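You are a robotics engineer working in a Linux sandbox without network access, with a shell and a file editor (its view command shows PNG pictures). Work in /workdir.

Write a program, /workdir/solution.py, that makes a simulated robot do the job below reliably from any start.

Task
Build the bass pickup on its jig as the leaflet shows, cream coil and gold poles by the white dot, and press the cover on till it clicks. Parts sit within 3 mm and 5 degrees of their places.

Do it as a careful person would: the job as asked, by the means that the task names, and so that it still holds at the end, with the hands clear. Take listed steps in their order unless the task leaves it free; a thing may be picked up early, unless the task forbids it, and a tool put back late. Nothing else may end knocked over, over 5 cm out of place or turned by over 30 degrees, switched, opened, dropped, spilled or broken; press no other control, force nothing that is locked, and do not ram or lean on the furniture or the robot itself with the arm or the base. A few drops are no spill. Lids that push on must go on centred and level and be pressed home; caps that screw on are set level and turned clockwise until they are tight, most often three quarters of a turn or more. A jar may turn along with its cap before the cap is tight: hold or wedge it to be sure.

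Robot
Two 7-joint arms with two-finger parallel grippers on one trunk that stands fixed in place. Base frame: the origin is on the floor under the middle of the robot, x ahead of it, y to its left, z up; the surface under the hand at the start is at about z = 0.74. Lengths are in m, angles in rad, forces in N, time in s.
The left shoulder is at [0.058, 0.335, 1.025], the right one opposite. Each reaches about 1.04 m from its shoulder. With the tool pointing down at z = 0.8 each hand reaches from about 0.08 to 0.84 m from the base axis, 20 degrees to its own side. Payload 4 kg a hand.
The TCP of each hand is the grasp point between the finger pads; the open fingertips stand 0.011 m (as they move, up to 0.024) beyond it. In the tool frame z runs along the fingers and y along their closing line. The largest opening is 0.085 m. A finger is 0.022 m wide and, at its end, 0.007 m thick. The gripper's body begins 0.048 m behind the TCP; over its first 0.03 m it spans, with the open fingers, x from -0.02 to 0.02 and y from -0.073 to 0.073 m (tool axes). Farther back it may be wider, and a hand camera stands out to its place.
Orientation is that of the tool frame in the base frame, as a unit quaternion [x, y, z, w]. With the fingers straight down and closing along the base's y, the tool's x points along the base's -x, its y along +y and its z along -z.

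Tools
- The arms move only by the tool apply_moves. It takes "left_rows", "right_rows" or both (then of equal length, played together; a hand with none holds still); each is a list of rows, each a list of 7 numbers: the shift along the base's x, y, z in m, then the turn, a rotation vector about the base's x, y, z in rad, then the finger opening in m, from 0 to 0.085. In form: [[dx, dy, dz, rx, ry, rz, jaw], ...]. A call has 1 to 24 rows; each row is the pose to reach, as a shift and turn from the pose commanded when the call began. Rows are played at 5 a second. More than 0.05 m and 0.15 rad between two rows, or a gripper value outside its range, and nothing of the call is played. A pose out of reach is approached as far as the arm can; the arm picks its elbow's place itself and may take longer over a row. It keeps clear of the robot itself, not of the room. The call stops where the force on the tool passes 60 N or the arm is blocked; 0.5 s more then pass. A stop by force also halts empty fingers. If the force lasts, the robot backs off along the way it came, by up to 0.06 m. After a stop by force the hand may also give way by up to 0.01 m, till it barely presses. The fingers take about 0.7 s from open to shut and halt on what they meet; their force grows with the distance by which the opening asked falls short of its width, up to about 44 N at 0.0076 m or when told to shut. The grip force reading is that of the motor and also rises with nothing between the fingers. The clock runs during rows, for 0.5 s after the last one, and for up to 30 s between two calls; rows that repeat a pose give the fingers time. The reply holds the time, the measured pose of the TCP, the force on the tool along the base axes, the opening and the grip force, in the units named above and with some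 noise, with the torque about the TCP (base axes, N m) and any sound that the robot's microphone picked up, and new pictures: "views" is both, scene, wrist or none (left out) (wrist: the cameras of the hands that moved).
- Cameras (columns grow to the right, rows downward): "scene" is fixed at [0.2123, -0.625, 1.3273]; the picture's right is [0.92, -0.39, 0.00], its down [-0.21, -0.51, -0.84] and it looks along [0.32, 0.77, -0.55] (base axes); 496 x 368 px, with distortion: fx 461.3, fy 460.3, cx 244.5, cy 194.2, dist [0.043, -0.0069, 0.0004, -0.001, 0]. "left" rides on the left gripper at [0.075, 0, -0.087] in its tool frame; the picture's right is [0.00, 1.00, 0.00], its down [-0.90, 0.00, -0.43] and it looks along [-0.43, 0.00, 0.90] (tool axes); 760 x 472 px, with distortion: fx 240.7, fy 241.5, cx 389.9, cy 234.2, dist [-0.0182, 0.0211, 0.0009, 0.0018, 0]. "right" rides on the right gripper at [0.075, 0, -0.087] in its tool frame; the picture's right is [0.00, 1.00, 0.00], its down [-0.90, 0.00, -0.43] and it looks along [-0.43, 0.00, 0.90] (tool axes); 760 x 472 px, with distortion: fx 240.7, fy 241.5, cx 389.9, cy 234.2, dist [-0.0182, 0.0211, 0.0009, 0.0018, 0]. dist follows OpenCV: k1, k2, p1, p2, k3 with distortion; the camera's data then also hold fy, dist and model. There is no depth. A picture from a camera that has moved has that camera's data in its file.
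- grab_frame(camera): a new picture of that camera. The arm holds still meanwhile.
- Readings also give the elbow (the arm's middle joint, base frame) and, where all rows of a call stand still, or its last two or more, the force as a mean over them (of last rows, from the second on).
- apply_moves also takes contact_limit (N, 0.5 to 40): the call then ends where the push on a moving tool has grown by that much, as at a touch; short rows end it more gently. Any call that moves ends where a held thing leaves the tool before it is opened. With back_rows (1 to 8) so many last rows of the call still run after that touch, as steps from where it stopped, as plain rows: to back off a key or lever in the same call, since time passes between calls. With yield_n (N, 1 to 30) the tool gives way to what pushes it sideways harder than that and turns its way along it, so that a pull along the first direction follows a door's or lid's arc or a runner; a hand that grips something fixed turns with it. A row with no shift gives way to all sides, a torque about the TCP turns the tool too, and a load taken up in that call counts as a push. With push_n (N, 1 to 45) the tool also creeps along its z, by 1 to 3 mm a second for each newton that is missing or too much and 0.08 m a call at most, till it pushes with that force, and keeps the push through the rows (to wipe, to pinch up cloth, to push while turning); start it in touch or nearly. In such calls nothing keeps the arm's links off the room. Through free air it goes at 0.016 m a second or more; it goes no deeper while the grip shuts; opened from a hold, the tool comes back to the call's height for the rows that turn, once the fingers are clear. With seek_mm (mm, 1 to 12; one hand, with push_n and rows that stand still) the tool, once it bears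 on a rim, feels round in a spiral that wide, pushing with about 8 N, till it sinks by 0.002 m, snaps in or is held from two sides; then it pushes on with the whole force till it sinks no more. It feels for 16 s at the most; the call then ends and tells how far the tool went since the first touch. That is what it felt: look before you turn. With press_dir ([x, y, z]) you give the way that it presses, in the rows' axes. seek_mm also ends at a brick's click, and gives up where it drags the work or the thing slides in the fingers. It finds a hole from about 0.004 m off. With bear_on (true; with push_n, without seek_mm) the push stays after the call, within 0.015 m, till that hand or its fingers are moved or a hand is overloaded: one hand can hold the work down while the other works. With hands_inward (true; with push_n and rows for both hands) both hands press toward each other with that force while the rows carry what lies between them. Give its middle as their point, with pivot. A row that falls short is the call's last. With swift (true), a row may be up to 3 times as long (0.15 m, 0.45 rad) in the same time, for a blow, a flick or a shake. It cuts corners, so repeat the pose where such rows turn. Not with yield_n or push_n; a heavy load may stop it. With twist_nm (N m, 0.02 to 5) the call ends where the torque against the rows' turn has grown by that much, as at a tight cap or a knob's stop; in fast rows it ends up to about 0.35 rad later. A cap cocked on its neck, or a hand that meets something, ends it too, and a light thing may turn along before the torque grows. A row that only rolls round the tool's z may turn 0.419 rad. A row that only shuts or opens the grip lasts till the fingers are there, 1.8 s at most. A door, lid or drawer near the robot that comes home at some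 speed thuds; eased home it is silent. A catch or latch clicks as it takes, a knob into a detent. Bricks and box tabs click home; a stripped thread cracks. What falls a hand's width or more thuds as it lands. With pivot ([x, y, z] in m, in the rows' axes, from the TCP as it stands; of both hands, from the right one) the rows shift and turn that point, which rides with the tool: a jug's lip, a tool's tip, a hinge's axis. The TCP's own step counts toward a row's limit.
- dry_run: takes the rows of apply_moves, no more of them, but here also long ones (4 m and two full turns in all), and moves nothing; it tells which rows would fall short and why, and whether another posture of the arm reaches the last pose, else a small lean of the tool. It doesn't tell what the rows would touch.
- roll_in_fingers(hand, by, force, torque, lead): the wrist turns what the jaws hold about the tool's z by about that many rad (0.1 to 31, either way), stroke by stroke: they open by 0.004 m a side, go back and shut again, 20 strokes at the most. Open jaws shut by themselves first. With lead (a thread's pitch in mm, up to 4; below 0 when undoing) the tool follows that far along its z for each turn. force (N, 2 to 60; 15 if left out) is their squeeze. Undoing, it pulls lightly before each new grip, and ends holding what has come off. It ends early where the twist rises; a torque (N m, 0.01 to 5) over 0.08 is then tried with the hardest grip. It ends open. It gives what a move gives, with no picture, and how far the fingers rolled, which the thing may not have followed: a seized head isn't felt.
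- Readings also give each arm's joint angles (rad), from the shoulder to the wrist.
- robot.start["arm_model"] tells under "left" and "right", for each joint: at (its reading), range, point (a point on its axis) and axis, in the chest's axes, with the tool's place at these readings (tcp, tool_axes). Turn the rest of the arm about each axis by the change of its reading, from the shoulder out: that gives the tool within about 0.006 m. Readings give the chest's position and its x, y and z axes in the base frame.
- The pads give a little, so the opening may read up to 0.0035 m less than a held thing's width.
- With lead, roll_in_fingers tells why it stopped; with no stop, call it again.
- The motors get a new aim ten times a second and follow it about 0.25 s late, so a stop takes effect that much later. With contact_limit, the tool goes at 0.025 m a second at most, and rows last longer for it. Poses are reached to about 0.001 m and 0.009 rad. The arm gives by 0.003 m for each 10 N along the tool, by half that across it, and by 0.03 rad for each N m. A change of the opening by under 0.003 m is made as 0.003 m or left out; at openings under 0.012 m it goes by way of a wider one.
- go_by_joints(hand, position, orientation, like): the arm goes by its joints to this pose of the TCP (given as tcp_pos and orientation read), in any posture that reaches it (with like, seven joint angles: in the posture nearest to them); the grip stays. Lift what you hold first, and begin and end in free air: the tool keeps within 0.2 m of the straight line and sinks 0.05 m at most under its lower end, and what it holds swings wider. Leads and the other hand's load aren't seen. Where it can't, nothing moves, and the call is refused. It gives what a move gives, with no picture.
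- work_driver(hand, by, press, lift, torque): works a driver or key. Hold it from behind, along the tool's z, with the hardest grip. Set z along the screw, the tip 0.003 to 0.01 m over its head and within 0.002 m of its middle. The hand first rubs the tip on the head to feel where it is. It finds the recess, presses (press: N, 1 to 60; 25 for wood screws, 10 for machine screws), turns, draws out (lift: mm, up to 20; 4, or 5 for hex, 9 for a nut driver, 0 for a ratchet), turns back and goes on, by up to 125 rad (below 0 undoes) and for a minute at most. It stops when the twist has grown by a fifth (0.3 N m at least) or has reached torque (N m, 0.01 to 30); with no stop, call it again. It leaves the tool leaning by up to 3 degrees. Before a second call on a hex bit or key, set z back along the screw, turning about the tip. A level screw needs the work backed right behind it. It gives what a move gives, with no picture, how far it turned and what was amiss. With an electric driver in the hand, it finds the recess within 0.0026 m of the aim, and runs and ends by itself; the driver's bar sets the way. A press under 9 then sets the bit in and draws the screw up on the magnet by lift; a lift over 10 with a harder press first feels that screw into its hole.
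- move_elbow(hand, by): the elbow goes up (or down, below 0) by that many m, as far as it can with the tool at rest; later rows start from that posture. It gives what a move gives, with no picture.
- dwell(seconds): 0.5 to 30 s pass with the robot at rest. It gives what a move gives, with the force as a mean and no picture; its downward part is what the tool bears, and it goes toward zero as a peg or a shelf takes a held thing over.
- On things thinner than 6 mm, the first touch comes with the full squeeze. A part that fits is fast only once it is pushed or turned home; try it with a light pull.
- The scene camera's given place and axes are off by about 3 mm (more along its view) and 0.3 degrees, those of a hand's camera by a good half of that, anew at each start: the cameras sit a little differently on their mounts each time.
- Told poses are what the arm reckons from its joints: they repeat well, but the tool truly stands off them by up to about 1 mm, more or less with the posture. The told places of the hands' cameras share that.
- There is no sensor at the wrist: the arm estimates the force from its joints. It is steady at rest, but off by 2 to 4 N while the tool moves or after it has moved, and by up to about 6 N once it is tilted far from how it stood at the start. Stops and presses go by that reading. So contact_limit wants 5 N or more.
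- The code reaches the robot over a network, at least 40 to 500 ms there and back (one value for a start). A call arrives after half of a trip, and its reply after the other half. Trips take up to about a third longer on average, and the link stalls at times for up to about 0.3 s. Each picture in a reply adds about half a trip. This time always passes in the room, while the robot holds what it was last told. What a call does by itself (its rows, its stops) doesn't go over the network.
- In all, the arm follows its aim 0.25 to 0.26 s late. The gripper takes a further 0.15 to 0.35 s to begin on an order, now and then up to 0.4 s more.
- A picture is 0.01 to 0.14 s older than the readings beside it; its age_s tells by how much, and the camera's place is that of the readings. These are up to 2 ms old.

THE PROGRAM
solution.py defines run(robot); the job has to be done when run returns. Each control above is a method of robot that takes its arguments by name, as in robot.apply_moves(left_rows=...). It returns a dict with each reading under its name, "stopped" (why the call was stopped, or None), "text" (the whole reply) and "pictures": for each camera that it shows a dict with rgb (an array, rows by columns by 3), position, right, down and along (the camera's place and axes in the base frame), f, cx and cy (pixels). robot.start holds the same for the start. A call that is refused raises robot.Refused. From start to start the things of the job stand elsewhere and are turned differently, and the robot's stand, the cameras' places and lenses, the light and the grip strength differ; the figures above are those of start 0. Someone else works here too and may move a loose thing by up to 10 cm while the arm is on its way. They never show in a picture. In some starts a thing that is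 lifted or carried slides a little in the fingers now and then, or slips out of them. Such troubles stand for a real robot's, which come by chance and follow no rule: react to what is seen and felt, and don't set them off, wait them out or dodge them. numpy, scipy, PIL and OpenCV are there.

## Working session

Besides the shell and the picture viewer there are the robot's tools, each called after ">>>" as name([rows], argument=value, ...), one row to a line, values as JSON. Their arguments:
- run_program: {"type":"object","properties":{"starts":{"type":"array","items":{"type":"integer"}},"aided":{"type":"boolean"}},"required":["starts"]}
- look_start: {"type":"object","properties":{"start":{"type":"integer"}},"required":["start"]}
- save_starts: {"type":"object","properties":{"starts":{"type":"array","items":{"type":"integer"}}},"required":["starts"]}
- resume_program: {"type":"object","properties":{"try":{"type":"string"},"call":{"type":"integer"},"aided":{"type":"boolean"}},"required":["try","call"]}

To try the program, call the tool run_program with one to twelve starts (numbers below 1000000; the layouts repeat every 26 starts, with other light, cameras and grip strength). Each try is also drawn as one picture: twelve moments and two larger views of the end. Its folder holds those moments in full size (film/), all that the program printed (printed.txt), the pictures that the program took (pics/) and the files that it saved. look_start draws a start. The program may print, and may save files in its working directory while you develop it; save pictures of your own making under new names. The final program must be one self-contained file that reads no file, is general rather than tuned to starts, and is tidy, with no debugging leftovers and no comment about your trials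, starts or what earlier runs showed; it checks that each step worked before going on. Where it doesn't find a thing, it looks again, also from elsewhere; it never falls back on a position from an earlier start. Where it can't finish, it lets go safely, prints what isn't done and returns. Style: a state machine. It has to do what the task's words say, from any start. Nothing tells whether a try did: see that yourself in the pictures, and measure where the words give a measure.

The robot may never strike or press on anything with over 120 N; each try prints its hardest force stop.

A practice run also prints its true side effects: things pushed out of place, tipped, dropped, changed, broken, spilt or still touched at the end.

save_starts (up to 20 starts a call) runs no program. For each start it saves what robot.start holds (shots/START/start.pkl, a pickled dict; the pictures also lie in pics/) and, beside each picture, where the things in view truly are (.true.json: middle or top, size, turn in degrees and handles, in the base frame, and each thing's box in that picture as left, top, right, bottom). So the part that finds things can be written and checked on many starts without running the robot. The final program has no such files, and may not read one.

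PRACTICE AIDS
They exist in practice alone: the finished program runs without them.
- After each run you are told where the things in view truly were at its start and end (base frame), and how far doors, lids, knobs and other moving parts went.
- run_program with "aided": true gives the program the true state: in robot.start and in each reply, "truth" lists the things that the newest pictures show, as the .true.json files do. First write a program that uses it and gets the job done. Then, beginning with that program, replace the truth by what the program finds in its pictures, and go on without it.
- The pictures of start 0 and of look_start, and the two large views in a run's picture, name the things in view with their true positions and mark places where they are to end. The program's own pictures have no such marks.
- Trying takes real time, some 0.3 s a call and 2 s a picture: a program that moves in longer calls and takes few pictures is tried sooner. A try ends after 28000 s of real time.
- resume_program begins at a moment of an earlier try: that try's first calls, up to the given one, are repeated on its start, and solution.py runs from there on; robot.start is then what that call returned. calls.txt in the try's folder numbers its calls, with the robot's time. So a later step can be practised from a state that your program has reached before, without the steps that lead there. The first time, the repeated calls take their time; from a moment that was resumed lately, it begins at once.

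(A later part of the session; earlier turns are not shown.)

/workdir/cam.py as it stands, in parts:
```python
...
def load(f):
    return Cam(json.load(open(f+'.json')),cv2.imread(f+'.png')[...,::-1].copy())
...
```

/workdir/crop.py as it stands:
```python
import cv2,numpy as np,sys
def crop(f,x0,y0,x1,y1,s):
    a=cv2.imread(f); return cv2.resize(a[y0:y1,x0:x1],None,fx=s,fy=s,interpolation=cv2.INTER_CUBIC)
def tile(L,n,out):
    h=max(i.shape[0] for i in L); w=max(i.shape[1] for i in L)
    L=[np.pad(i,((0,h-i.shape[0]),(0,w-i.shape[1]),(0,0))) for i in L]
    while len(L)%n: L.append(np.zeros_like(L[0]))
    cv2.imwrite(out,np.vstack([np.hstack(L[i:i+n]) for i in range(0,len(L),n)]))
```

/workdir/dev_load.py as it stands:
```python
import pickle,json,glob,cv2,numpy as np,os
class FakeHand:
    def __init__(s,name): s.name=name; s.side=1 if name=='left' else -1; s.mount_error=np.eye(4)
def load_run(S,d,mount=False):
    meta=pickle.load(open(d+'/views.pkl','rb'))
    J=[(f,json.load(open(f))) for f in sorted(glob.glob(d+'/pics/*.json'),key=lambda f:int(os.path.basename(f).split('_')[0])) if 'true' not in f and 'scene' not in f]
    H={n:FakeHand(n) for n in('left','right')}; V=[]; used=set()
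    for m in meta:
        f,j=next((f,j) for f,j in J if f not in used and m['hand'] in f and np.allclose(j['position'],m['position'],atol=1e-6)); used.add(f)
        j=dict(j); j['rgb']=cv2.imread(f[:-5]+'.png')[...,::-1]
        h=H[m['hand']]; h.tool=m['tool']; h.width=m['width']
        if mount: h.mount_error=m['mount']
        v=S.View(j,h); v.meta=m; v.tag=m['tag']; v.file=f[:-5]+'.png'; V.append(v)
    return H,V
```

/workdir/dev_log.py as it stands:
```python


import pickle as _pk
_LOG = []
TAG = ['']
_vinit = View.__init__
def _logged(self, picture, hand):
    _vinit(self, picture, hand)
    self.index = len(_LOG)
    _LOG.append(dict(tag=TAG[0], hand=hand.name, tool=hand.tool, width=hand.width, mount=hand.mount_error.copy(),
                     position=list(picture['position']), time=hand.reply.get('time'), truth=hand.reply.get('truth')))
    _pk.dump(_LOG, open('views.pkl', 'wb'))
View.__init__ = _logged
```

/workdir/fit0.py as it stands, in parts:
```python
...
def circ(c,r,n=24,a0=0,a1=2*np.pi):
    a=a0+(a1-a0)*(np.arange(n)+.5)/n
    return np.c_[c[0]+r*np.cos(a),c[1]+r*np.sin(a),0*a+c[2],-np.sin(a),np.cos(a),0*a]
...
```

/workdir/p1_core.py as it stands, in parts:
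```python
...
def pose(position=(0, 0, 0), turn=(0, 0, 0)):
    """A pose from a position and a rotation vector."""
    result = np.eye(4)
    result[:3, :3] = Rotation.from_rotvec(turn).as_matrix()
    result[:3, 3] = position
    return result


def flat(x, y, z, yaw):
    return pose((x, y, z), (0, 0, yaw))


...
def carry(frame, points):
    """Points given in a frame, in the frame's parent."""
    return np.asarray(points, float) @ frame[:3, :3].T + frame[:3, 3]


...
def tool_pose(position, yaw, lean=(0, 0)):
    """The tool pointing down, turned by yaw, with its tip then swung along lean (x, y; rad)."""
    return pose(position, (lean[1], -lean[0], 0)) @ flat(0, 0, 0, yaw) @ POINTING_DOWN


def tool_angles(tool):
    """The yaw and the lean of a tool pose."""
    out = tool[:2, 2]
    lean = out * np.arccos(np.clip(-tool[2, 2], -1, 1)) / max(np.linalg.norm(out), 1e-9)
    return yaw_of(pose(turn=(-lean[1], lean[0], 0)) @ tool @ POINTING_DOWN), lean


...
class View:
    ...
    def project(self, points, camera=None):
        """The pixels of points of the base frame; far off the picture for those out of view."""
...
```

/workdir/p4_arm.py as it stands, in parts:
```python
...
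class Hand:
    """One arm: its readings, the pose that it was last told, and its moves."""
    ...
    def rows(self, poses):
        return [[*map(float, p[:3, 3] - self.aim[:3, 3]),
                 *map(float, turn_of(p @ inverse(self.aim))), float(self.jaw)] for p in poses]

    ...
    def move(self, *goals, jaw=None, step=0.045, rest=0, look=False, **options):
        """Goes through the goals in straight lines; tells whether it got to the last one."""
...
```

>>> run_program(starts=[26,28,29,30,31,33,36,41], aided=true)

```text
start 26: the program ran to its end; ended at 58 s after 22 calls; force stops 0; side effects: none; picture: runs/008_start26/film.png
truly, at the start (base frame, m): brass base plate middle [0.43, 0.239, 0.749], turned 160.0 degrees; ferrite bar middle [0.404, 0.071, 0.743], turned 92.0 degrees; cream coil middle [0.607, 0.268, 0.746], turned 177.0 degrees; black coil middle [0.713, 0.117, 0.746], turned 52.0 degrees; gold pole piece middle [0.686, -0.167, 0.751], turned -69.0 degrees; gold pole piece middle [0.398, -0.053, 0.751], turned 13.0 degrees; gold pole piece middle [0.526, 0.172, 0.751], turned -147.0 degrees; gold pole piece middle [0.492, 0.006, 0.751], turned -131.0 degrees; silver pole piece middle [0.645, 0.078, 0.751], turned -160.0 degrees; silver pole piece middle [0.52, -0.201, 0.751], turned -104.0 degrees; silver pole piece middle [0.47, -0.202, 0.751], turned 155.0 degrees; silver pole piece middle [0.464, 0.068, 0.751], turned 156.0 degrees; pickup cover middle [0.71, -0.057, 0.751], turned 178.0 degrees; pole holder middle [0.573, -0.13, 0.747], turned 0.0 degrees; switch tip middle [0.521, -0.499, 0.806], turned -90.0 degrees
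truly, at the end (base frame, m): brass base plate middle [0.43, 0.239, 0.749], turned 160.0 degrees; ferrite bar middle [0.404, 0.071, 0.743], turned 92.0 degrees; cream coil middle [0.607, 0.268, 0.746], turned 177.0 degrees; black coil middle [0.713, 0.117, 0.746], turned 52.0 degrees; gold pole piece middle [0.686, -0.167, 0.751], turned -69.0 degrees; gold pole piece middle [0.398, -0.053, 0.751], turned 13.0 degrees; gold pole piece middle [0.526, 0.172, 0.751], turned -147.0 degrees; gold pole piece middle [0.492, 0.006, 0.751], turned -131.0 degrees; silver pole piece middle [0.645, 0.078, 0.751], turned -160.0 degrees; silver pole piece middle [0.52, -0.201, 0.751], turned -104.0 degrees; silver pole piece middle [0.47, -0.202, 0.751], turned 155.0 degrees; silver pole piece middle [0.464, 0.068, 0.751], turned 156.0 degrees; pickup cover middle [0.71, -0.057, 0.751], turned 178.0 degrees; pole holder middle [0.573, -0.13, 0.747], turned 0.0 degrees; pickup leaflet middle [0.883, 0.023, 0.873], turned -90.0 degrees
touch left 0.7841 [ 0.7 -0.8  0.4] False
touch right 0.7843 [0.1 1.2 0.6] False

start 28: the program ran to its end; ended at 56 s after 22 calls; force stops 0; side effects: none; picture: runs/008_start28/film.png
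truly, at the start (base frame, m): brass base plate middle [0.431, -0.003, 0.749], turned -111.0 degrees; ferrite bar middle [0.691, 0.12, 0.743], turned -171.0 degrees; cream coil middle [0.475, 0.254, 0.746], turned 106.0 degrees; black coil middle [0.58, 0.206, 0.746], turned 46.0 degrees; gold pole piece middle [0.342, -0.215, 0.751], turned -17.0 degrees; gold pole piece middle [0.744, 0.079, 0.751], turned 14.0 degrees; gold pole piece middle [0.75, 0.116, 0.751], turned 45.0 degrees; gold pole piece middle [0.506, 0.082, 0.751], turned 54.0 degrees; silver pole piece middle [0.455, 0.167, 0.751], turned 97.0 degrees; silver pole piece middle [0.596, 0.108, 0.751], turned -35.0 degrees; silver pole piece middle [0.562, 0.139, 0.751], turned -156.0 degrees; silver pole piece middle [0.727, -0.183, 0.751], turned -2.0 degrees; pickup cover middle [0.713, -0.044, 0.751], turned -137.0 degrees; pole holder middle [0.573, -0.18, 0.747], turned 0.0 degrees; switch tip middle [0.521, -0.549, 0.806], turned -90.0 degrees; knurled nut middle [0.521, -0.549, 0.791], turned -90.0 degrees
truly, at the end (base frame, m): brass base plate middle [0.431, -0.003, 0.749], turned -111.0 degrees; ferrite bar middle [0.691, 0.12, 0.743], turned -171.0 degrees; cream coil middle [0.475, 0.254, 0.746], turned 106.0 degrees; black coil middle [0.58, 0.206, 0.746], turned 46.0 degrees; gold pole piece middle [0.342, -0.215, 0.751], turned -17.0 degrees; gold pole piece middle [0.744, 0.079, 0.751], turned 14.0 degrees; gold pole piece middle [0.75, 0.116, 0.751], turned 45.0 degrees; gold pole piece middle [0.506, 0.082, 0.751], turned 54.0 degrees; silver pole piece middle [0.455, 0.167, 0.751], turned 97.0 degrees; silver pole piece middle [0.596, 0.108, 0.751], turned -35.0 degrees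; silver pole piece middle [0.562, 0.139, 0.751], turned -156.0 degrees; silver pole piece middle [0.727, -0.183, 0.751], turned -2.0 degrees; pickup cover middle [0.713, -0.044, 0.751], turned -137.0 degrees; pole holder middle [0.573, -0.18, 0.747], turned 0.0 degrees; pickup leaflet middle [0.882, -0.022, 0.873], turned -89.0 degrees
touch left 0.784 [-1.4 -2.7  2.2] False
touch right 0.7841 [-1.9 -1.  -1.2] False

start 29: the program ran to its end; ended at 58 s after 22 calls; force stops 0; side effects: none; picture: runs/008_start29/film.png
truly, at the start (base frame, m): brass base plate middle [0.532, 0.206, 0.749], turned 38.0 degrees; ferrite bar middle [0.642, 0.272, 0.743], turned -64.0 degrees; cream coil middle [0.704, 0.241, 0.746], turned -75.0 degrees; black coil middle [0.737, 0.134, 0.746], turned 146.0 degrees; gold pole piece middle [0.701, -0.051, 0.751], turned 127.0 degrees; gold pole piece middle [0.734, 0.061, 0.751], turned -92.0 degrees; gold pole piece middle [0.375, -0.05, 0.751], turned 8.0 degrees; gold pole piece middle [0.548, 0.092, 0.751], turned -12.0 degrees; silver pole piece middle [0.462, 0.041, 0.751], turned -179.0 degrees; silver pole piece middle [0.537, -0.194, 0.751], turned -15.0 degrees; silver pole piece middle [0.581, 0.101, 0.751], turned -24.0 degrees; silver pole piece middle [0.709, -0.229, 0.751], turned -50.0 degrees; pickup cover middle [0.754, -0.038, 0.751], turned -89.0 degrees; pole holder middle [0.623, -0.13, 0.747], turned 0.0 degrees; switch tip middle [0.571, -0.499, 0.806], turned -90.0 degrees; knurled nut middle [0.571, -0.499, 0.791], turned -90.0 degrees
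truly, at the end (base frame, m): brass base plate middle [0.532, 0.206, 0.749], turned 38.0 degrees; ferrite bar middle [0.642, 0.272, 0.743], turned -64.0 degrees; cream coil middle [0.704, 0.241, 0.746], turned -75.0 degrees; black coil middle [0.737, 0.134, 0.746], turned 146.0 degrees; gold pole piece middle [0.701, -0.051, 0.751], turned 127.0 degrees; gold pole piece middle [0.734, 0.061, 0.751], turned -92.0 degrees; gold pole piece middle [0.375, -0.05, 0.751], turned 8.0 degrees; gold pole piece middle [0.548, 0.092, 0.751], turned -12.0 degrees; silver pole piece middle [0.462, 0.041, 0.751], turned -179.0 degrees; silver pole piece middle [0.537, -0.194, 0.751], turned -15.0 degrees; silver pole piece middle [0.581, 0.101, 0.751], turned -24.0 degrees; silver pole piece middle [0.709, -0.229, 0.751], turned -50.0 degrees; pickup cover middle [0.754, -0.038, 0.751], turned -89.0 degrees; pole holder middle [0.623, -0.13, 0.747], turned 0.0 degrees; pickup leaflet middle [0.917, -0.025, 0.873], turned -92.0 degrees
touch left 0.7839 [-1.8  0.1  3.4] False
touch right 0.7846 [ 0.2 -0.1  0.6] False

start 30: the program ran to its end; ended at 55 s after 22 calls; force stops 0; side effects: none; picture: runs/008_start30/film.png
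truly, at the start (base frame, m): brass base plate middle [0.496, -0.06, 0.749], turned 121.0 degrees; ferrite bar middle [0.481, 0.087, 0.743], turned -112.0 degrees; cream coil middle [0.74, 0.147, 0.746], turned -119.0 degrees; black coil middle [0.804, 0.218, 0.746], turned 96.0 degrees; gold pole piece middle [0.409, -0.125, 0.751], turned -169.0 degrees; gold pole piece middle [0.745, -0.105, 0.751], turned 65.0 degrees; gold pole piece middle [0.72, -0.029, 0.751], turned 139.0 degrees; gold pole piece middle [0.724, 0.012, 0.751], turned 176.0 degrees; silver pole piece middle [0.774, -0.021, 0.751], turned 171.0 degrees; silver pole piece middle [0.627, -0.102, 0.751], turned -23.0 degrees; silver pole piece middle [0.574, 0.101, 0.751], turned 28.0 degrees; silver pole piece middle [0.467, -0.156, 0.751], turned 27.0 degrees; pickup cover middle [0.763, -0.186, 0.751], turned 44.0 degrees; pole holder middle [0.623, -0.18, 0.747], turned 0.0 degrees; switch tip middle [0.571, -0.549, 0.806], turned -90.0 degrees; knurled nut middle [0.571, -0.549, 0.791], turned -90.0 degrees
truly, at the end (base frame, m): brass base plate middle [0.496, -0.06, 0.749], turned 121.0 degrees; ferrite bar middle [0.481, 0.087, 0.743], turned -112.0 degrees; cream coil middle [0.74, 0.147, 0.746], turned -119.0 degrees; black coil middle [0.804, 0.218, 0.746], turned 96.0 degrees; gold pole piece middle [0.409, -0.125, 0.751], turned -169.0 degrees; gold pole piece middle [0.745, -0.105, 0.751], turned 65.0 degrees; gold pole piece middle [0.72, -0.029, 0.751], turned 139.0 degrees; gold pole piece middle [0.724, 0.012, 0.751], turned 176.0 degrees; silver pole piece middle [0.774, -0.021, 0.751], turned 171.0 degrees; silver pole piece middle [0.627, -0.102, 0.751], turned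 -23.0 degrees; silver pole piece middle [0.574, 0.101, 0.751], turned 28.0 degrees; silver pole piece middle [0.467, -0.156, 0.751], turned 27.0 degrees; pickup cover middle [0.763, -0.186, 0.751], turned 44.0 degrees; pole holder middle [0.623, -0.18, 0.747], turned 0.0 degrees; pickup leaflet middle [0.932, -0.015, 0.873], turned -90.0 degrees
touch left 0.7838 [-0.9  1.2  2.3] False
touch right 0.7839 [ 0.2 -0.8  2.8] False

start 31: the program ran to its end; ended at 58 s after 22 calls; force stops 0; side effects: none; picture: runs/008_start31/film.png
truly, at the start (base frame, m): brass base plate middle [0.511, 0.125, 0.749], turned 102.0 degrees; ferrite bar middle [0.756, 0.089, 0.743], turned 58.0 degrees; cream coil middle [0.621, 0.154, 0.746], turned -65.0 degrees; black coil middle [0.712, 0.238, 0.746], turned -22.0 degrees; gold pole piece middle [0.581, -0.139, 0.751], turned 117.0 degrees; gold pole piece middle [0.558, 0.015, 0.751], turned -21.0 degrees; gold pole piece middle [0.78, -0.011, 0.751], turned -19.0 degrees; gold pole piece middle [0.692, -0.169, 0.751], turned 123.0 degrees; silver pole piece middle [0.541, -0.022, 0.751], turned 146.0 degrees; silver pole piece middle [0.479, -0.11, 0.751], turned 74.0 degrees; silver pole piece middle [0.694, 0.059, 0.751], turned 11.0 degrees; silver pole piece middle [0.663, -0.169, 0.751], turned -32.0 degrees; pickup cover middle [0.749, -0.132, 0.751], turned -84.0 degrees; pole holder middle [0.623, -0.23, 0.747], turned 0.0 degrees; switch tip middle [0.571, -0.599, 0.806], turned -90.0 degrees; knurled nut middle [0.571, -0.599, 0.791], turned -90.0 degrees
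truly, at the end (base frame, m): brass base plate middle [0.511, 0.125, 0.749], turned 102.0 degrees; ferrite bar middle [0.756, 0.089, 0.743], turned 58.0 degrees; cream coil middle [0.621, 0.154, 0.746], turned -65.0 degrees; black coil middle [0.712, 0.238, 0.746], turned -22.0 degrees; gold pole piece middle [0.581, -0.139, 0.751], turned 117.0 degrees; gold pole piece middle [0.558, 0.015, 0.751], turned -21.0 degrees; gold pole piece middle [0.78, -0.011, 0.751], turned -19.0 degrees; gold pole piece middle [0.692, -0.169, 0.751], turned 123.0 degrees; silver pole piece middle [0.541, -0.022, 0.751], turned 146.0 degrees; silver pole piece middle [0.479, -0.11, 0.751], turned 74.0 degrees; silver pole piece middle [0.694, 0.059, 0.751], turned 11.0 degrees; silver pole piece middle [0.663, -0.169, 0.751], turned -32.0 degrees; pickup cover middle [0.749, -0.132, 0.751], turned -84.0 degrees; pole holder middle [0.623, -0.23, 0.747], turned 0.0 degrees; pickup leaflet middle [0.934, -0.135, 0.873], turned -90.0 degrees
touch left 0.7841 [ 0.9 -0.3  1.3] False
touch right 0.7844 [-1.1  1.2 -2.1] False

start 33: the program ran to its end; ended at 57 s after 22 calls; force stops 0; side effects: none; picture: runs/008_start33/film.png
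truly, at the start (base frame, m): brass base plate middle [0.578, 0.08, 0.749], turned 88.0 degrees; ferrite bar middle [0.697, -0.085, 0.743], turned 3.0 degrees; cream coil middle [0.653, 0.052, 0.746], turned -83.0 degrees; black coil middle [0.714, 0.137, 0.746], turned -97.0 degrees; gold pole piece middle [0.561, -0.388, 0.751], turned 2.0 degrees; gold pole piece middle [0.708, -0.338, 0.751], turned 7.0 degrees; gold pole piece middle [0.445, -0.25, 0.751], turned -37.0 degrees; gold pole piece middle [0.754, -0.314, 0.751], turned 20.0 degrees; silver pole piece middle [0.48, -0.193, 0.751], turned -129.0 degrees; silver pole piece middle [0.714, -0.141, 0.751], turned -61.0 degrees; silver pole piece middle [0.413, -0.22, 0.751], turned 105.0 degrees; silver pole piece middle [0.725, -0.044, 0.751], turned -137.0 degrees; pickup cover middle [0.712, -0.227, 0.751], turned 92.0 degrees; pole holder middle [0.573, -0.28, 0.747], turned 0.0 degrees
truly, at the end (base frame, m): brass base plate middle [0.578, 0.08, 0.749], turned 88.0 degrees; ferrite bar middle [0.697, -0.085, 0.743], turned 3.0 degrees; cream coil middle [0.653, 0.052, 0.746], turned -83.0 degrees; black coil middle [0.714, 0.137, 0.746], turned -97.0 degrees; gold pole piece middle [0.561, -0.388, 0.751], turned 2.0 degrees; gold pole piece middle [0.708, -0.338, 0.751], turned 7.0 degrees; gold pole piece middle [0.445, -0.25, 0.751], turned -37.0 degrees; gold pole piece middle [0.754, -0.314, 0.751], turned 20.0 degrees; silver pole piece middle [0.48, -0.193, 0.751], turned -129.0 degrees; silver pole piece middle [0.714, -0.141, 0.751], turned -61.0 degrees; silver pole piece middle [0.413, -0.22, 0.751], turned 105.0 degrees; silver pole piece middle [0.725, -0.044, 0.751], turned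 -137.0 degrees; pickup cover middle [0.712, -0.227, 0.751], turned 92.0 degrees; pole holder middle [0.573, -0.28, 0.747], turned 0.0 degrees; pickup leaflet middle [0.882, -0.115, 0.873], turned -90.0 degrees
touch left 0.7842 [0.4 0.5 2.6] False
touch right 0.7841 [0.3 0.1 2.8] False

start 36: the program ran to its end; ended at 67 s after 22 calls; force stops 0; side effects: none; picture: runs/008_start36/film.png
truly, at the start (base frame, m): brass base plate middle [0.439, 0.037, 0.749], turned -148.0 degrees; ferrite bar middle [0.729, 0.075, 0.743], turned 97.0 degrees; cream coil middle [0.589, 0.042, 0.746], turned 137.0 degrees; black coil middle [0.678, 0.026, 0.746], turned 89.0 degrees; gold pole piece middle [0.476, -0.137, 0.751], turned -43.0 degrees; gold pole piece middle [0.695, -0.23, 0.751], turned 25.0 degrees; gold pole piece middle [0.475, -0.07, 0.751], turned -171.0 degrees; gold pole piece middle [0.755, -0.029, 0.751], turned 159.0 degrees; silver pole piece middle [0.755, -0.147, 0.751], turned -47.0 degrees; silver pole piece middle [0.605, 0.112, 0.751], turned -157.0 degrees; silver pole piece middle [0.446, -0.13, 0.751], turned 124.0 degrees; silver pole piece middle [0.723, -0.153, 0.751], turned -86.0 degrees; pickup cover middle [0.718, -0.332, 0.751], turned -71.0 degrees; pole holder middle [0.573, -0.28, 0.747], turned 0.0 degrees; pickup leaflet middle [0.882, -0.115, 0.873], turned -90.0 degrees
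truly, at the end (base frame, m): brass base plate middle [0.439, 0.037, 0.749], turned -148.0 degrees; ferrite bar middle [0.729, 0.075, 0.743], turned 97.0 degrees; cream coil middle [0.589, 0.042, 0.746], turned 137.0 degrees; black coil middle [0.678, 0.026, 0.746], turned 89.0 degrees; gold pole piece middle [0.476, -0.137, 0.751], turned -43.0 degrees; gold pole piece middle [0.695, -0.23, 0.751], turned 25.0 degrees; gold pole piece middle [0.475, -0.07, 0.751], turned -171.0 degrees; gold pole piece middle [0.755, -0.029, 0.751], turned 159.0 degrees; silver pole piece middle [0.755, -0.147, 0.751], turned -47.0 degrees; silver pole piece middle [0.605, 0.112, 0.751], turned -157.0 degrees; silver pole piece middle [0.446, -0.13, 0.751], turned 124.0 degrees; silver pole piece middle [0.723, -0.153, 0.751], turned -86.0 degrees; pickup cover middle [0.718, -0.332, 0.751], turned -71.0 degrees; pole holder middle [0.573, -0.28, 0.747], turned 0.0 degrees; pickup leaflet middle [0.882, -0.115, 0.873], turned -90.0 degrees
touch left 0.7843 [-0.4  0.7  2.1] False
touch right 0.7841 [-0.4 -1.5  1. ] False

start 41: the program ran to its end; ended at 47 s after 23 calls; force stops 0; side effects: none; picture: runs/008_start41/film.png
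truly, at the start (base frame, m): brass base plate middle [0.6, 0.288, 0.749], turned -161.0 degrees; ferrite bar middle [0.765, 0.086, 0.743], turned -9.0 degrees; cream coil middle [0.723, 0.253, 0.746], turned -100.0 degrees; black coil middle [0.793, 0.347, 0.746], turned 84.0 degrees; gold pole piece middle [0.684, 0.187, 0.751], turned 84.0 degrees; gold pole piece middle [0.581, 0.056, 0.751], turned 82.0 degrees; gold pole piece middle [0.563, 0.193, 0.751], turned 14.0 degrees; gold pole piece middle [0.688, -0.17, 0.751], turned 156.0 degrees; silver pole piece middle [0.487, 0.039, 0.751], turned 66.0 degrees; silver pole piece middle [0.491, -0.026, 0.751], turned 53.0 degrees; silver pole piece middle [0.658, 0.199, 0.751], turned 84.0 degrees; silver pole piece middle [0.714, 0.183, 0.751], turned -24.0 degrees; pickup cover middle [0.767, -0.011, 0.751], turned 97.0 degrees; pole holder middle [0.623, -0.08, 0.747], turned 0.0 degrees
truly, at the end (base frame, m): brass base plate middle [0.6, 0.288, 0.749], turned -161.0 degrees; ferrite bar middle [0.765, 0.086, 0.743], turned -9.0 degrees; cream coil middle [0.723, 0.253, 0.746], turned -100.0 degrees; black coil middle [0.793, 0.347, 0.746], turned 84.0 degrees; gold pole piece middle [0.684, 0.187, 0.751], turned 84.0 degrees; gold pole piece middle [0.581, 0.056, 0.751], turned 82.0 degrees; gold pole piece middle [0.563, 0.193, 0.751], turned 14.0 degrees; gold pole piece middle [0.688, -0.17, 0.751], turned 156.0 degrees; silver pole piece middle [0.487, 0.039, 0.751], turned 66.0 degrees; silver pole piece middle [0.491, -0.026, 0.751], turned 53.0 degrees; silver pole piece middle [0.658, 0.199, 0.751], turned 84.0 degrees; silver pole piece middle [0.714, 0.183, 0.751], turned -24.0 degrees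; pickup cover middle [0.767, -0.011, 0.751], turned 97.0 degrees; pole holder middle [0.623, -0.08, 0.747], turned 0.0 degrees; pickup leaflet middle [0.934, 0.077, 0.873], turned -90.0 degrees
touch left 0.8148 [0.2 1.6 2.2] False
touch right 0.7844 [-0.8 -0.9  0.4] False
```

```bash
cd /workdir; cat runs/008_start41/calls.txt | tr '\n' ';'; echo; cat > t5.py <<'E'
import p1_core as S, sys
from dev_load import *
from scipy.optimize import least_squares
from scipy.spatial.transform import Rotation as Rot
from fit0 import circ
M=np.vstack([circ((a*69,b*39,.2),3.5,16) for a in(-1,1) for b in(-1,1)]+[circ((0,38,0),7,32)])*[1e-3,1e-3,1e-3,1,1,1]
def find(v,cam,W,T,r):
    uv=v.project(W,cam); t=v.project(W+T*1e-4,cam)-uv; t/=np.linalg.norm(t,axis=1)[:,None]+1e-9; n=np.c_[-t[:,1],t[:,0]]
    s=np.arange(-r-.5,r+.51,.25); m=(uv[:,None]+n[:,None]*s[None,:,None]).astype(np.float32)
    pr=cv2.remap(v.rgb,m[...,0],m[...,1],cv2.INTER_CUBIC).sum(2)
    g=(pr[:,4:]-pr[:,:-4])*-1; s=s[2:-2]
    k=np.clip(g.argmax(1),1,len(s)-2); i=np.arange(len(k))
    a,b,c=g[i,k-1],g[i,k],g[i,k+1]; d=np.clip(.5*(a-c)/np.minimum(a-2*b+c,-1e-6),-1,1)
    ok=(b>20)&(uv[:,0]>r+2)&(uv[:,0]<758-r)&(uv[:,1]>r+2)&((uv[:,1]<265)|((abs(uv[:,0]-390)<70)&(uv[:,1]<380)))
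    return uv+n*(s[k]+d*.25)[:,None],n,ok*1.
for d in sorted(glob.glob('runs/00[78]_*')):
  H,V=load_run(S,d); hold=[t for t in V[0].meta['truth']+V[3].meta['truth']+V[12].meta['truth'] if t['name']=='pole holder'][0]['centre']
  for h in H:
    Vs=[v for v in V if v.tag=='calib' and v.hand.name==h]
    out=[]
    for mode in (0,1,2):
        def cam(v,x):
            nom=S.pose((.075,0,-.0875),(-.348,-.349,1.545))
            c=v.told.copy()
            if mode==1: c=v.tool@nom
            if mode==2: c[:3,3]=(v.tool@nom)[:3,3]
            return c@S.pose(x[:3]*1e-3,x[3:6]*1e-3)
        def ws(x):
            J=S.flat(x[6]*1e-3,x[7]*1e-3,.76,x[8]*1e-3); return S.carry(J,M[:,:3]),M[:,3:]@J[:3,:3].T
        x=np.r_[np.zeros(6),hold[0]*1e3+15.5,hold[1]*1e3+165,1571]
        for r in (9,7,5,3,2,1.5,1.5):
            O=[find(v,cam(v,x),*ws(x),r) for v in Vs]
            f=lambda x:np.concatenate([((v.project(ws(x)[0],cam(v,x))-u)*n).sum(1)*w for v,(u,n,w) in zip(Vs,O)]+[x[:6]*.05])
            x=least_squares(f,x,loss='cauchy',f_scale=r/4).x
        e=f(x)[:-6]; out.append(f'{np.median(abs(e[e!=0])):.3f} {np.round(x[6:]-[hold[0]*1e3,hold[1]*1e3,1570.8],1)}')
        if mode==1: out.append(str(np.round(x[:6],1)))
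    print(d[9:],h,*out)
E
python3 t5.py; python3 -c "
import p1_core as S
from dev_load import *
H,V=load_run(S,'runs/008_start41')
for v in V[12:]: print(v.hand.name,v.tool[:3,3],np.round(S.tool_angles(v.tool)[0]/S.DEG))"
```

```text
1 1.8 s apply_moves;2 3.7 s apply_moves;3 5.5 s apply_moves;4 7.8 s apply_moves;5 9.6 s apply_moves;6 11.4 s apply_moves;7 13.2 s apply_moves;8 16.1 s apply_moves;9 17.0 s apply_moves;10 17.9 s apply_moves;11 18.1 s grab_frame;12 19.0 s apply_moves;13 20.5 s apply_moves;14 21.8 s apply_moves;15 23.3 s apply_moves;16 26.2 s apply_moves;17 29.8 s apply_moves;18 33.4 s apply_moves;19 36.9 s apply_moves;20 40.5 s apply_moves;21 42.0 s apply_moves;22 45.5 s apply_moves;23 47.0 s apply_moves;
start1 left 0.135 [1.41e+01 1.65e+02 1.00e-01] 0.138 [ 14.9 165.6   4. ] [ 0.6 -0.2 -2.8 -0.5 -0.9 -5.4] 0.129 [ 14.7 165.5   2.8]
start1 right 0.304 [ 14.8 165.5   0.7] 0.319 [ 14.7 165.2   0.9] [ 0.5 -1.   0.4  2.2  1.1  0.6] 0.318 [ 14.5 165.1  -2.4]
start8 left 0.179 [ 15.3 164.7   0.2] 0.206 [ 14.8 165.   -0.2] [ 0.2  0.6  1.3  1.1 -1.3 -2.4] 0.179 [ 14.9 164.9  -0.2]
start8 right 0.162 [ 14.3 164.9   1. ] 0.180 [ 14.6 164.9   5.6] [-1.6 -0.1 -0.5  4.7  5.1 -4.6] 0.178 [ 14.6 164.8   5.5]
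start26 left 0.163 [ 15.  164.2  -3.3] 0.182 [ 15.1 165.1  -9.1] [-2.1  0.5 -1.2 -0.7 -2.8  3.6] 0.165 [ 14.9 165.   -3.7]
start26 right 0.286 [ 14.6 165.3   0.9] 0.295 [ 14.9 165.   -3.8] [-0.3 -1.2 -4.8 -0.6  1.3  3.1] 0.297 [ 1.47e+01  1.65e+02 -1.00e-01]
start28 left 0.272 [ 14.5 165.6   5.3] 0.232 [ 15.3 164.8   2.3] [ 0.2 -1.2 -2.2 -6.2 -0.3 -1.3] 0.224 [ 15.  164.9   7. ]
start28 right 0.260 [ 15.4 164.8   4.1] 0.292 [ 15.2 165.1   2.5] [-1.4 -1.4 -0.6 -3.9  1.8 -2.1] 0.294 [ 14.8 165.2   6. ]
start29 left 0.187 [ 14.3 165.1   1. ] 0.172 [ 15.  165.3   5.9] [ 0.   0.8 -0.9 -1.2 -0.4 -8.8] 0.183 [ 15.  165.4   4. ]
start29 right 0.163 [ 15.3 166.3   2. ] 0.169 [ 15.  165.6   1.8] [ 0.8  0.5 -1.4 -1.  -0.6 -6.3] 0.173 [ 14.9 165.9   9.6]
start30 left 0.293 [ 14.3 166.   -2.4] 0.274 [ 15.  165.7   2.1] [-1.   0.5 -2.6 -1.3  1.7 -2.3] 0.287 [ 14.9 165.6  -2.5]
start30 right 0.225 [ 15.4 165.8   5.8] 0.194 [ 14.9 165.6  -3.7] [ 1.7  0.   0.8 -4.2  0.4  5.3] 0.175 [ 14.9 165.5  -6.2]
start31 left 0.187 [ 15.1 164.8   0.6] 0.186 [ 15.3 165.4  -4.3] [ 0.1  1.5 -4.2  1.5  2.2  4.2] 0.188 [ 15.2 165.4  -4.4]
start31 right 0.207 [ 15.2 165.6  -0.7] 0.173 [ 15.3 165.3  -4.1] [ 1.7 -1.8 -3.  -5.8  0.3  1.3] 0.198 [ 15.3 165.4  -4.2]
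start33 left 0.175 [ 15.1 165.6   2.9] 0.200 [ 15.1 166.5   1.9] [ 2.1 -0.5  0.5 -2.5 -2.9 -4.9] 0.210 [ 14.9 166.7  -3. ]
start33 right 0.191 [ 14.1 166.    1.8] 0.199 [ 14.7 165.4  -0.9] [ 0.7 -2.   2.2 -5.2 -0.6 -2.1] 0.188 [ 14.5 165.6  -1.1]
start36 left 0.203 [ 14.4 164.7  -3.5] 0.196 [ 15.2 165.2   0.2] [-0.7 -0.1 -2.6 -0.4 -0.1 -1.9] 0.208 [ 15.1 165.5  13.3]
start36 right 0.166 [ 14.7 165.9   3.6] 0.158 [ 14.9 165.3   2.1] [-0.9 -0.1  2.1 -4.8  2.1 -2.8] 0.186 [ 14.8 165.4   2.9]
start41 left 0.130 [ 10.5 163.1   1.6] 0.165 [ 12.8 168.3   5.1] [ 2.  -1.5 -2.7 -0.7  5.6 -5.2] 0.156 [ 18.5 159.7   3.9]
start41 right 0.271 [ 15.  164.5  -8.5] 0.273 [ 15.3 164.    2.6] [-0.1 -1.  -4.   1.5  3.1 -3.9] 0.287 [ 15.  164.2   2.4]
left [0.6894 0.0853 0.8153] 0.0
left [0.6887 0.086  0.8163] 0.0
left [0.688  0.0849 0.8158] 0.0
left [0.6868 0.0843 0.8162] 1.0
right [0.6415 0.0513 0.8154] 0.0
right [0.6382 0.0308 0.8151] -90.0
right [0.5828 0.0855 0.8154] 180.0
right [0.638  0.0298 0.8803] -90.0
```

```bash
cd /workdir; ls runs/008_start41/film; python3 -c "
from crop import *
import glob
F=sorted(glob.glob('runs/008_start41/film/*'))
print([cv2.imread(f).shape for f in F][:3])
tile([cv2.imread(f) for f in F[2:8]],3,'v/a.png')"
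cat p1_core.py p4_arm.py dev_log.py > solution.py; cat >> solution.py <<'E'
def run(robot):
    print(robot.start['text'])
    L=Hand(robot,'left')
    g=tool_pose((.638,.14,.815),np.pi/2)
    print(robot.dry_run(left_rows=L.rows([g]))['text'])
    L.move(g); print(L.reply['text'])
E
```

```text
00_0s.png
01_5s.png
02_11s.png
03_11s.png
04_17s.png
05_23s.png
06_30s.png
07_37s.png
08_42s.png
09_42s.png
10_47s.png
11_47s.png
[(400, 640, 3), (400, 640, 3), (400, 640, 3)]
```

View /workdir/v/a.png

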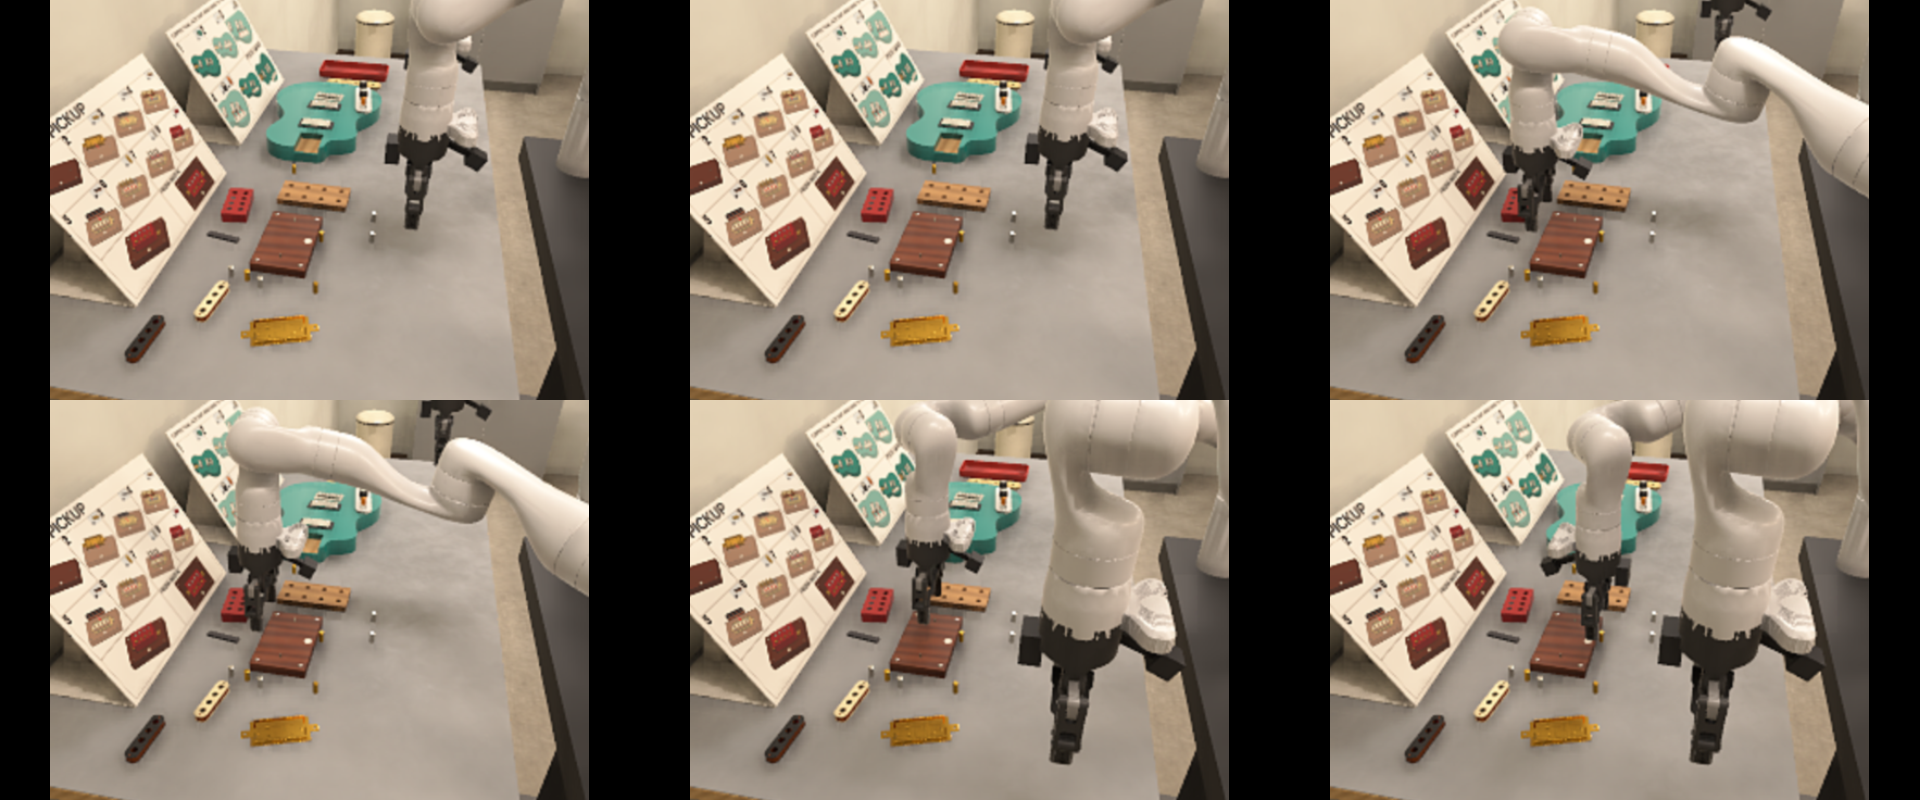

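>>> resume_program(try="runs/008_start41", call=8)

```text
start 41: the program ran to its end; ended at 17 s after 2 calls; force stops 0; side effects: none; picture: runs/009_start41/film.png
truly, at the start (base frame, m): brass base plate middle [0.6, 0.288, 0.749], turned -161.0 degrees; ferrite bar middle [0.765, 0.086, 0.743], turned -9.0 degrees; cream coil middle [0.723, 0.253, 0.746], turned -100.0 degrees; black coil middle [0.793, 0.347, 0.746], turned 84.0 degrees; gold pole piece middle [0.684, 0.187, 0.751], turned 84.0 degrees; gold pole piece middle [0.581, 0.056, 0.751], turned 82.0 degrees; gold pole piece middle [0.563, 0.193, 0.751], turned 14.0 degrees; gold pole piece middle [0.688, -0.17, 0.751], turned 156.0 degrees; silver pole piece middle [0.487, 0.039, 0.751], turned 66.0 degrees; silver pole piece middle [0.491, -0.026, 0.751], turned 53.0 degrees; silver pole piece middle [0.658, 0.199, 0.751], turned 84.0 degrees; silver pole piece middle [0.714, 0.183, 0.751], turned -24.0 degrees; pickup cover middle [0.767, -0.011, 0.751], turned 97.0 degrees; pole holder middle [0.623, -0.08, 0.747], turned 0.0 degrees
truly, at the end (base frame, m): brass base plate middle [0.6, 0.288, 0.749], turned -161.0 degrees; ferrite bar middle [0.765, 0.086, 0.743], turned -9.0 degrees; cream coil middle [0.723, 0.253, 0.746], turned -100.0 degrees; black coil middle [0.793, 0.347, 0.746], turned 84.0 degrees; gold pole piece middle [0.684, 0.187, 0.751], turned 84.0 degrees; gold pole piece middle [0.581, 0.056, 0.751], turned 82.0 degrees; gold pole piece middle [0.563, 0.193, 0.751], turned 14.0 degrees; gold pole piece middle [0.688, -0.17, 0.751], turned 156.0 degrees; silver pole piece middle [0.487, 0.039, 0.751], turned 66.0 degrees; silver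 pole piece middle [0.491, -0.026, 0.751], turned 53.0 degrees; silver pole piece middle [0.658, 0.199, 0.751], turned 84.0 degrees; silver pole piece middle [0.714, 0.183, 0.751], turned -24.0 degrees; pickup cover middle [0.767, -0.011, 0.751], turned 97.0 degrees; pole holder middle [0.623, -0.08, 0.747], turned 0.0 degrees; switch tip middle [0.571, -0.45, 0.806], turned -90.0 degrees; knurled nut middle [0.571, -0.45, 0.791], turned -90.0 degrees
time: 16.1
left_tcp_pos: [0.6895, 0.0854, 0.8155]
left_orientation: [0.0, 1.0, -0.001, 0.0]
left_ft_force: [2.0, 0.4, 0.9]
left_ft_torque: [-0.01, 0.18, 0.01]
left_width: 0.0853
left_gripper_force: 0.1
left_joint angles: [0.73, 1.419, 1.644, 0.801, -1.513, 1.728, -3.06]
left_elbow: [0.3789, 0.061, 1.082]
left hand out of reach, approached as far as the arm can: row 7 (row 7: joint 7 at its end (1 is at the shoulder); short by 0.004 m and 0.0 rad)
right_tcp_pos: [0.3997, -0.4196, 0.9499]
right_orientation: [-0.002, 1.0, -0.002, 0.0]
right_ft_force: [1.4, 0.5, -0.7]
right_ft_torque: [-0.17, 0.23, 0.01]
right_width: 0.0853
right_gripper_force: 0.1
right_joint angles: [-0.969, 0.347, -0.915, 1.927, 0.326, 1.021, 3.054]
right_elbow: [0.1319, -0.449, 1.422]
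left joints allow a turn about the tool's z of: [6.109, 0.0]
chest position: [0.0001, 0.0002, 1.0248]
chest axes: [[1.0, 0.0, 0.0], [0.0, 1.0, 0.0], [0.0, 0.0, 1.0]]
left hand would fall short: row 1 (row 1: joint 7 at its end (1 is at the shoulder); short by 0.074 m and 1.571 rad; another posture of the arm reaches the last pose)
time: 17.1
left_tcp_pos: [0.6891, 0.086, 0.8165]
left_orientation: [-0.004, 1.0, -0.001, 0.0]
left_ft_force: [1.1, 2.0, -0.2]
left_ft_torque: [-0.41, 0.1, 0.06]
left_width: 0.0853
left_gripper_force: 0.0
left_joint angles: [0.73, 1.429, 1.679, 0.803, -1.545, 1.745, -3.067]
left_elbow: [0.3789, 0.0609, 1.077]
left hand out of reach, approached as far as the arm can: row 1 (row 1: joint 7 at its end (1 is at the shoulder); short by 0.005 m and 0.122 rad)
right_tcp_pos: [0.3997, -0.4195, 0.9499]
right_orientation: [-0.002, 1.0, -0.002, 0.0]
right_ft_force: [1.4, 0.6, -0.7]
right_ft_torque: [-0.19, 0.22, 0.02]
right_width: 0.0853
right_gripper_force: 0.1
right_joint angles: [-0.969, 0.349, -0.915, 1.927, 0.326, 1.021, 3.054]
right_elbow: [0.1319, -0.449, 1.422]
left joints allow a turn about the tool's z of: [6.109, 0.0]
chest position: [0.0001, 0.0002, 1.0248]
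chest axes: [[1.0, 0.0, 0.0], [0.0, 1.0, 0.0], [0.0, 0.0, 1.0]]
```

```bash
cd /workdir; python3 -c "
import pickle
for s in range(26):
    d=pickle.load(open(f'shots/{s}/start.pkl','rb'))
    if s in (0,7) or abs(d['left_joint angles'][6]-2.5)>.5 or abs(d['right_joint angles'][6]-2.5)>.5 or d['left_joint angles'][2]>-.3 or d['right_joint angles'][2]>-.3: print(s,d['left_joint angles'],d['right_joint angles'])
"
```

```text
0 [-0.358, 0.401, -0.822, 1.426, 0.293, 1.438, 2.677] [0.216, 0.377, -0.473, 1.346, 0.169, 1.457, 2.463]
7 [0.209, 0.421, -0.517, 1.412, 0.208, 1.365, 2.409] [-0.436, 0.515, -0.979, 1.578, 0.442, 1.286, 2.531]
13 [0.538, 0.485, 0.942, 1.545, -0.401, 1.318, -2.691] [0.482, 0.464, -0.215, 1.37, 0.099, 1.316, 2.438]
15 [0.347, 0.38, 0.695, 1.592, -0.253, 1.264, -2.754] [0.187, 0.628, -0.52, 1.237, 0.305, 1.351, 2.456]
23 [0.642, 0.321, -0.157, 1.513, 0.051, 1.311, 2.337] [0.464, 0.731, 1.166, 1.37, -0.667, 1.463, -2.473]
25 [0.607, 0.422, 0.946, 1.658, -0.36, 1.246, -2.726] [0.74, 0.311, -0.038, 1.382, 0.012, 1.449, 2.363]
```

```bash
cd /workdir; cat > t6.py <<'E'
import p1_core as S, sys
from dev_load import *
from collections import defaultdict
D=defaultdict(list)
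pts={'brass base plate':[(x,y,1.5) for x in(-28,0,28) for y in(-10,0,10)],'ferrite bar':[(x,0,6) for x in(-20,0,20)],
'cream coil':[(x,0,13) for x in(-19,0,19)],'black coil':[(x,0,13) for x in(-19,0,19)],'pickup cover':[(x,0,21) for x in(-19,0,19)],
'pole holder':[(x,0,15) for x in(-40,0,40)],'gold pole piece':[(0,0,22)],'silver pole piece':[(0,0,22)],'jig':[(x,y,20) for x in(-40,-20,0,20,40) for y in (-20,20)]}
for d in sorted(glob.glob('runs/00[78]_*')):
  H,V=load_run(S,d); T={}
  for v in V:
    for t in v.meta['truth'] or []: T[(t['name'],tuple(t['centre']))]=t
  T=list(T.values()); h=[t for t in T if t['name']=='pole holder'][0]; T.append(dict(name='jig',centre=np.add(h['centre'],[.015,.165,0]),yaw=90,tilt=0))
  for v in V:
    im=v.rgb[:260].reshape(-1,3); sat=(im.max(1)-im.min(1))/(im.max(1)+1); tc=np.median(im[(sat<.25)&(im.max(1)>50)],0); D['table'].append(tc)
    for t in T:
        if t['name'] not in pts or t['tilt']: continue
        if 'pole p' in t['name'] and v.tag=='survey': continue
        uv=v.project(S.carry(S.flat(*t['centre'][:2],.74,t['yaw']*S.DEG),np.array(pts[t['name']])*1e-3))
        for u,w in uv:
            if 100<u<660 and 5<w<260:
                c=v.rgb[int(w+.5),int(u+.5)]/tc; L=c.mean(); D[t['name']].append([L,(c[0]-c[1])/L,(c[1]-c[2])/L])
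for k,a in D.items(): print(k,len(a),*[np.round(q,2) for q in np.percentile(a,[2,10,50,90,98],axis=0).T])
E
python3 t6.py
```

```text
table 200 [117.98 130.9  161.   183.   199.02] [110.98 124.   153.   177.   187.02] [100.96 114.9  141.   166.   178.  ]
brass base plate 396 [0.54 0.6  0.8  1.49 1.8 ] [-0.06 -0.03  0.35  0.43  0.49] [-0.07  0.29  0.75  0.81  0.86]
cream coil 83 [1.03 1.13 1.4  1.52 1.67] [-0.06 -0.04  0.06  0.09  0.1 ] [0.06 0.12 0.19 0.23 0.25]
ferrite bar 131 [0.41 0.45 0.55 0.64 0.66] [-0.01  0.01  0.02  0.04  0.06] [-0.05 -0.04 -0.01  0.01  0.03]
pole holder 112 [0.7  0.78 0.92 1.1  1.14] [0.25 0.27 0.3  0.35 0.37] [0.25 0.27 0.31 0.34 0.36]
black coil 88 [0.24 0.29 0.36 0.41 0.43] [-0.02 -0.    0.03  0.1   0.27] [-0.06 -0.02  0.02  0.08  0.11]
jig 1030 [0.39 0.45 0.55 0.65 0.72] [0.35 0.42 0.53 0.62 0.66] [0.09 0.12 0.18 0.24 0.27]
pickup cover 103 [0.5  0.53 0.61 0.73 0.74] [1.1  1.18 1.25 1.32 1.35] [-0.02 -0.01  0.01  0.03  0.05]
gold pole piece 81 [0.57 0.69 0.83 1.41 1.61] [-0.06 -0.04  0.32  0.38  0.43] [0.   0.2  0.7  0.79 0.81]
silver pole piece 93 [0.78 0.9  1.11 1.75 1.99] [-0.07 -0.04  0.03  0.05  0.07] [-0.1  -0.07  0.06  0.1   0.11]
```

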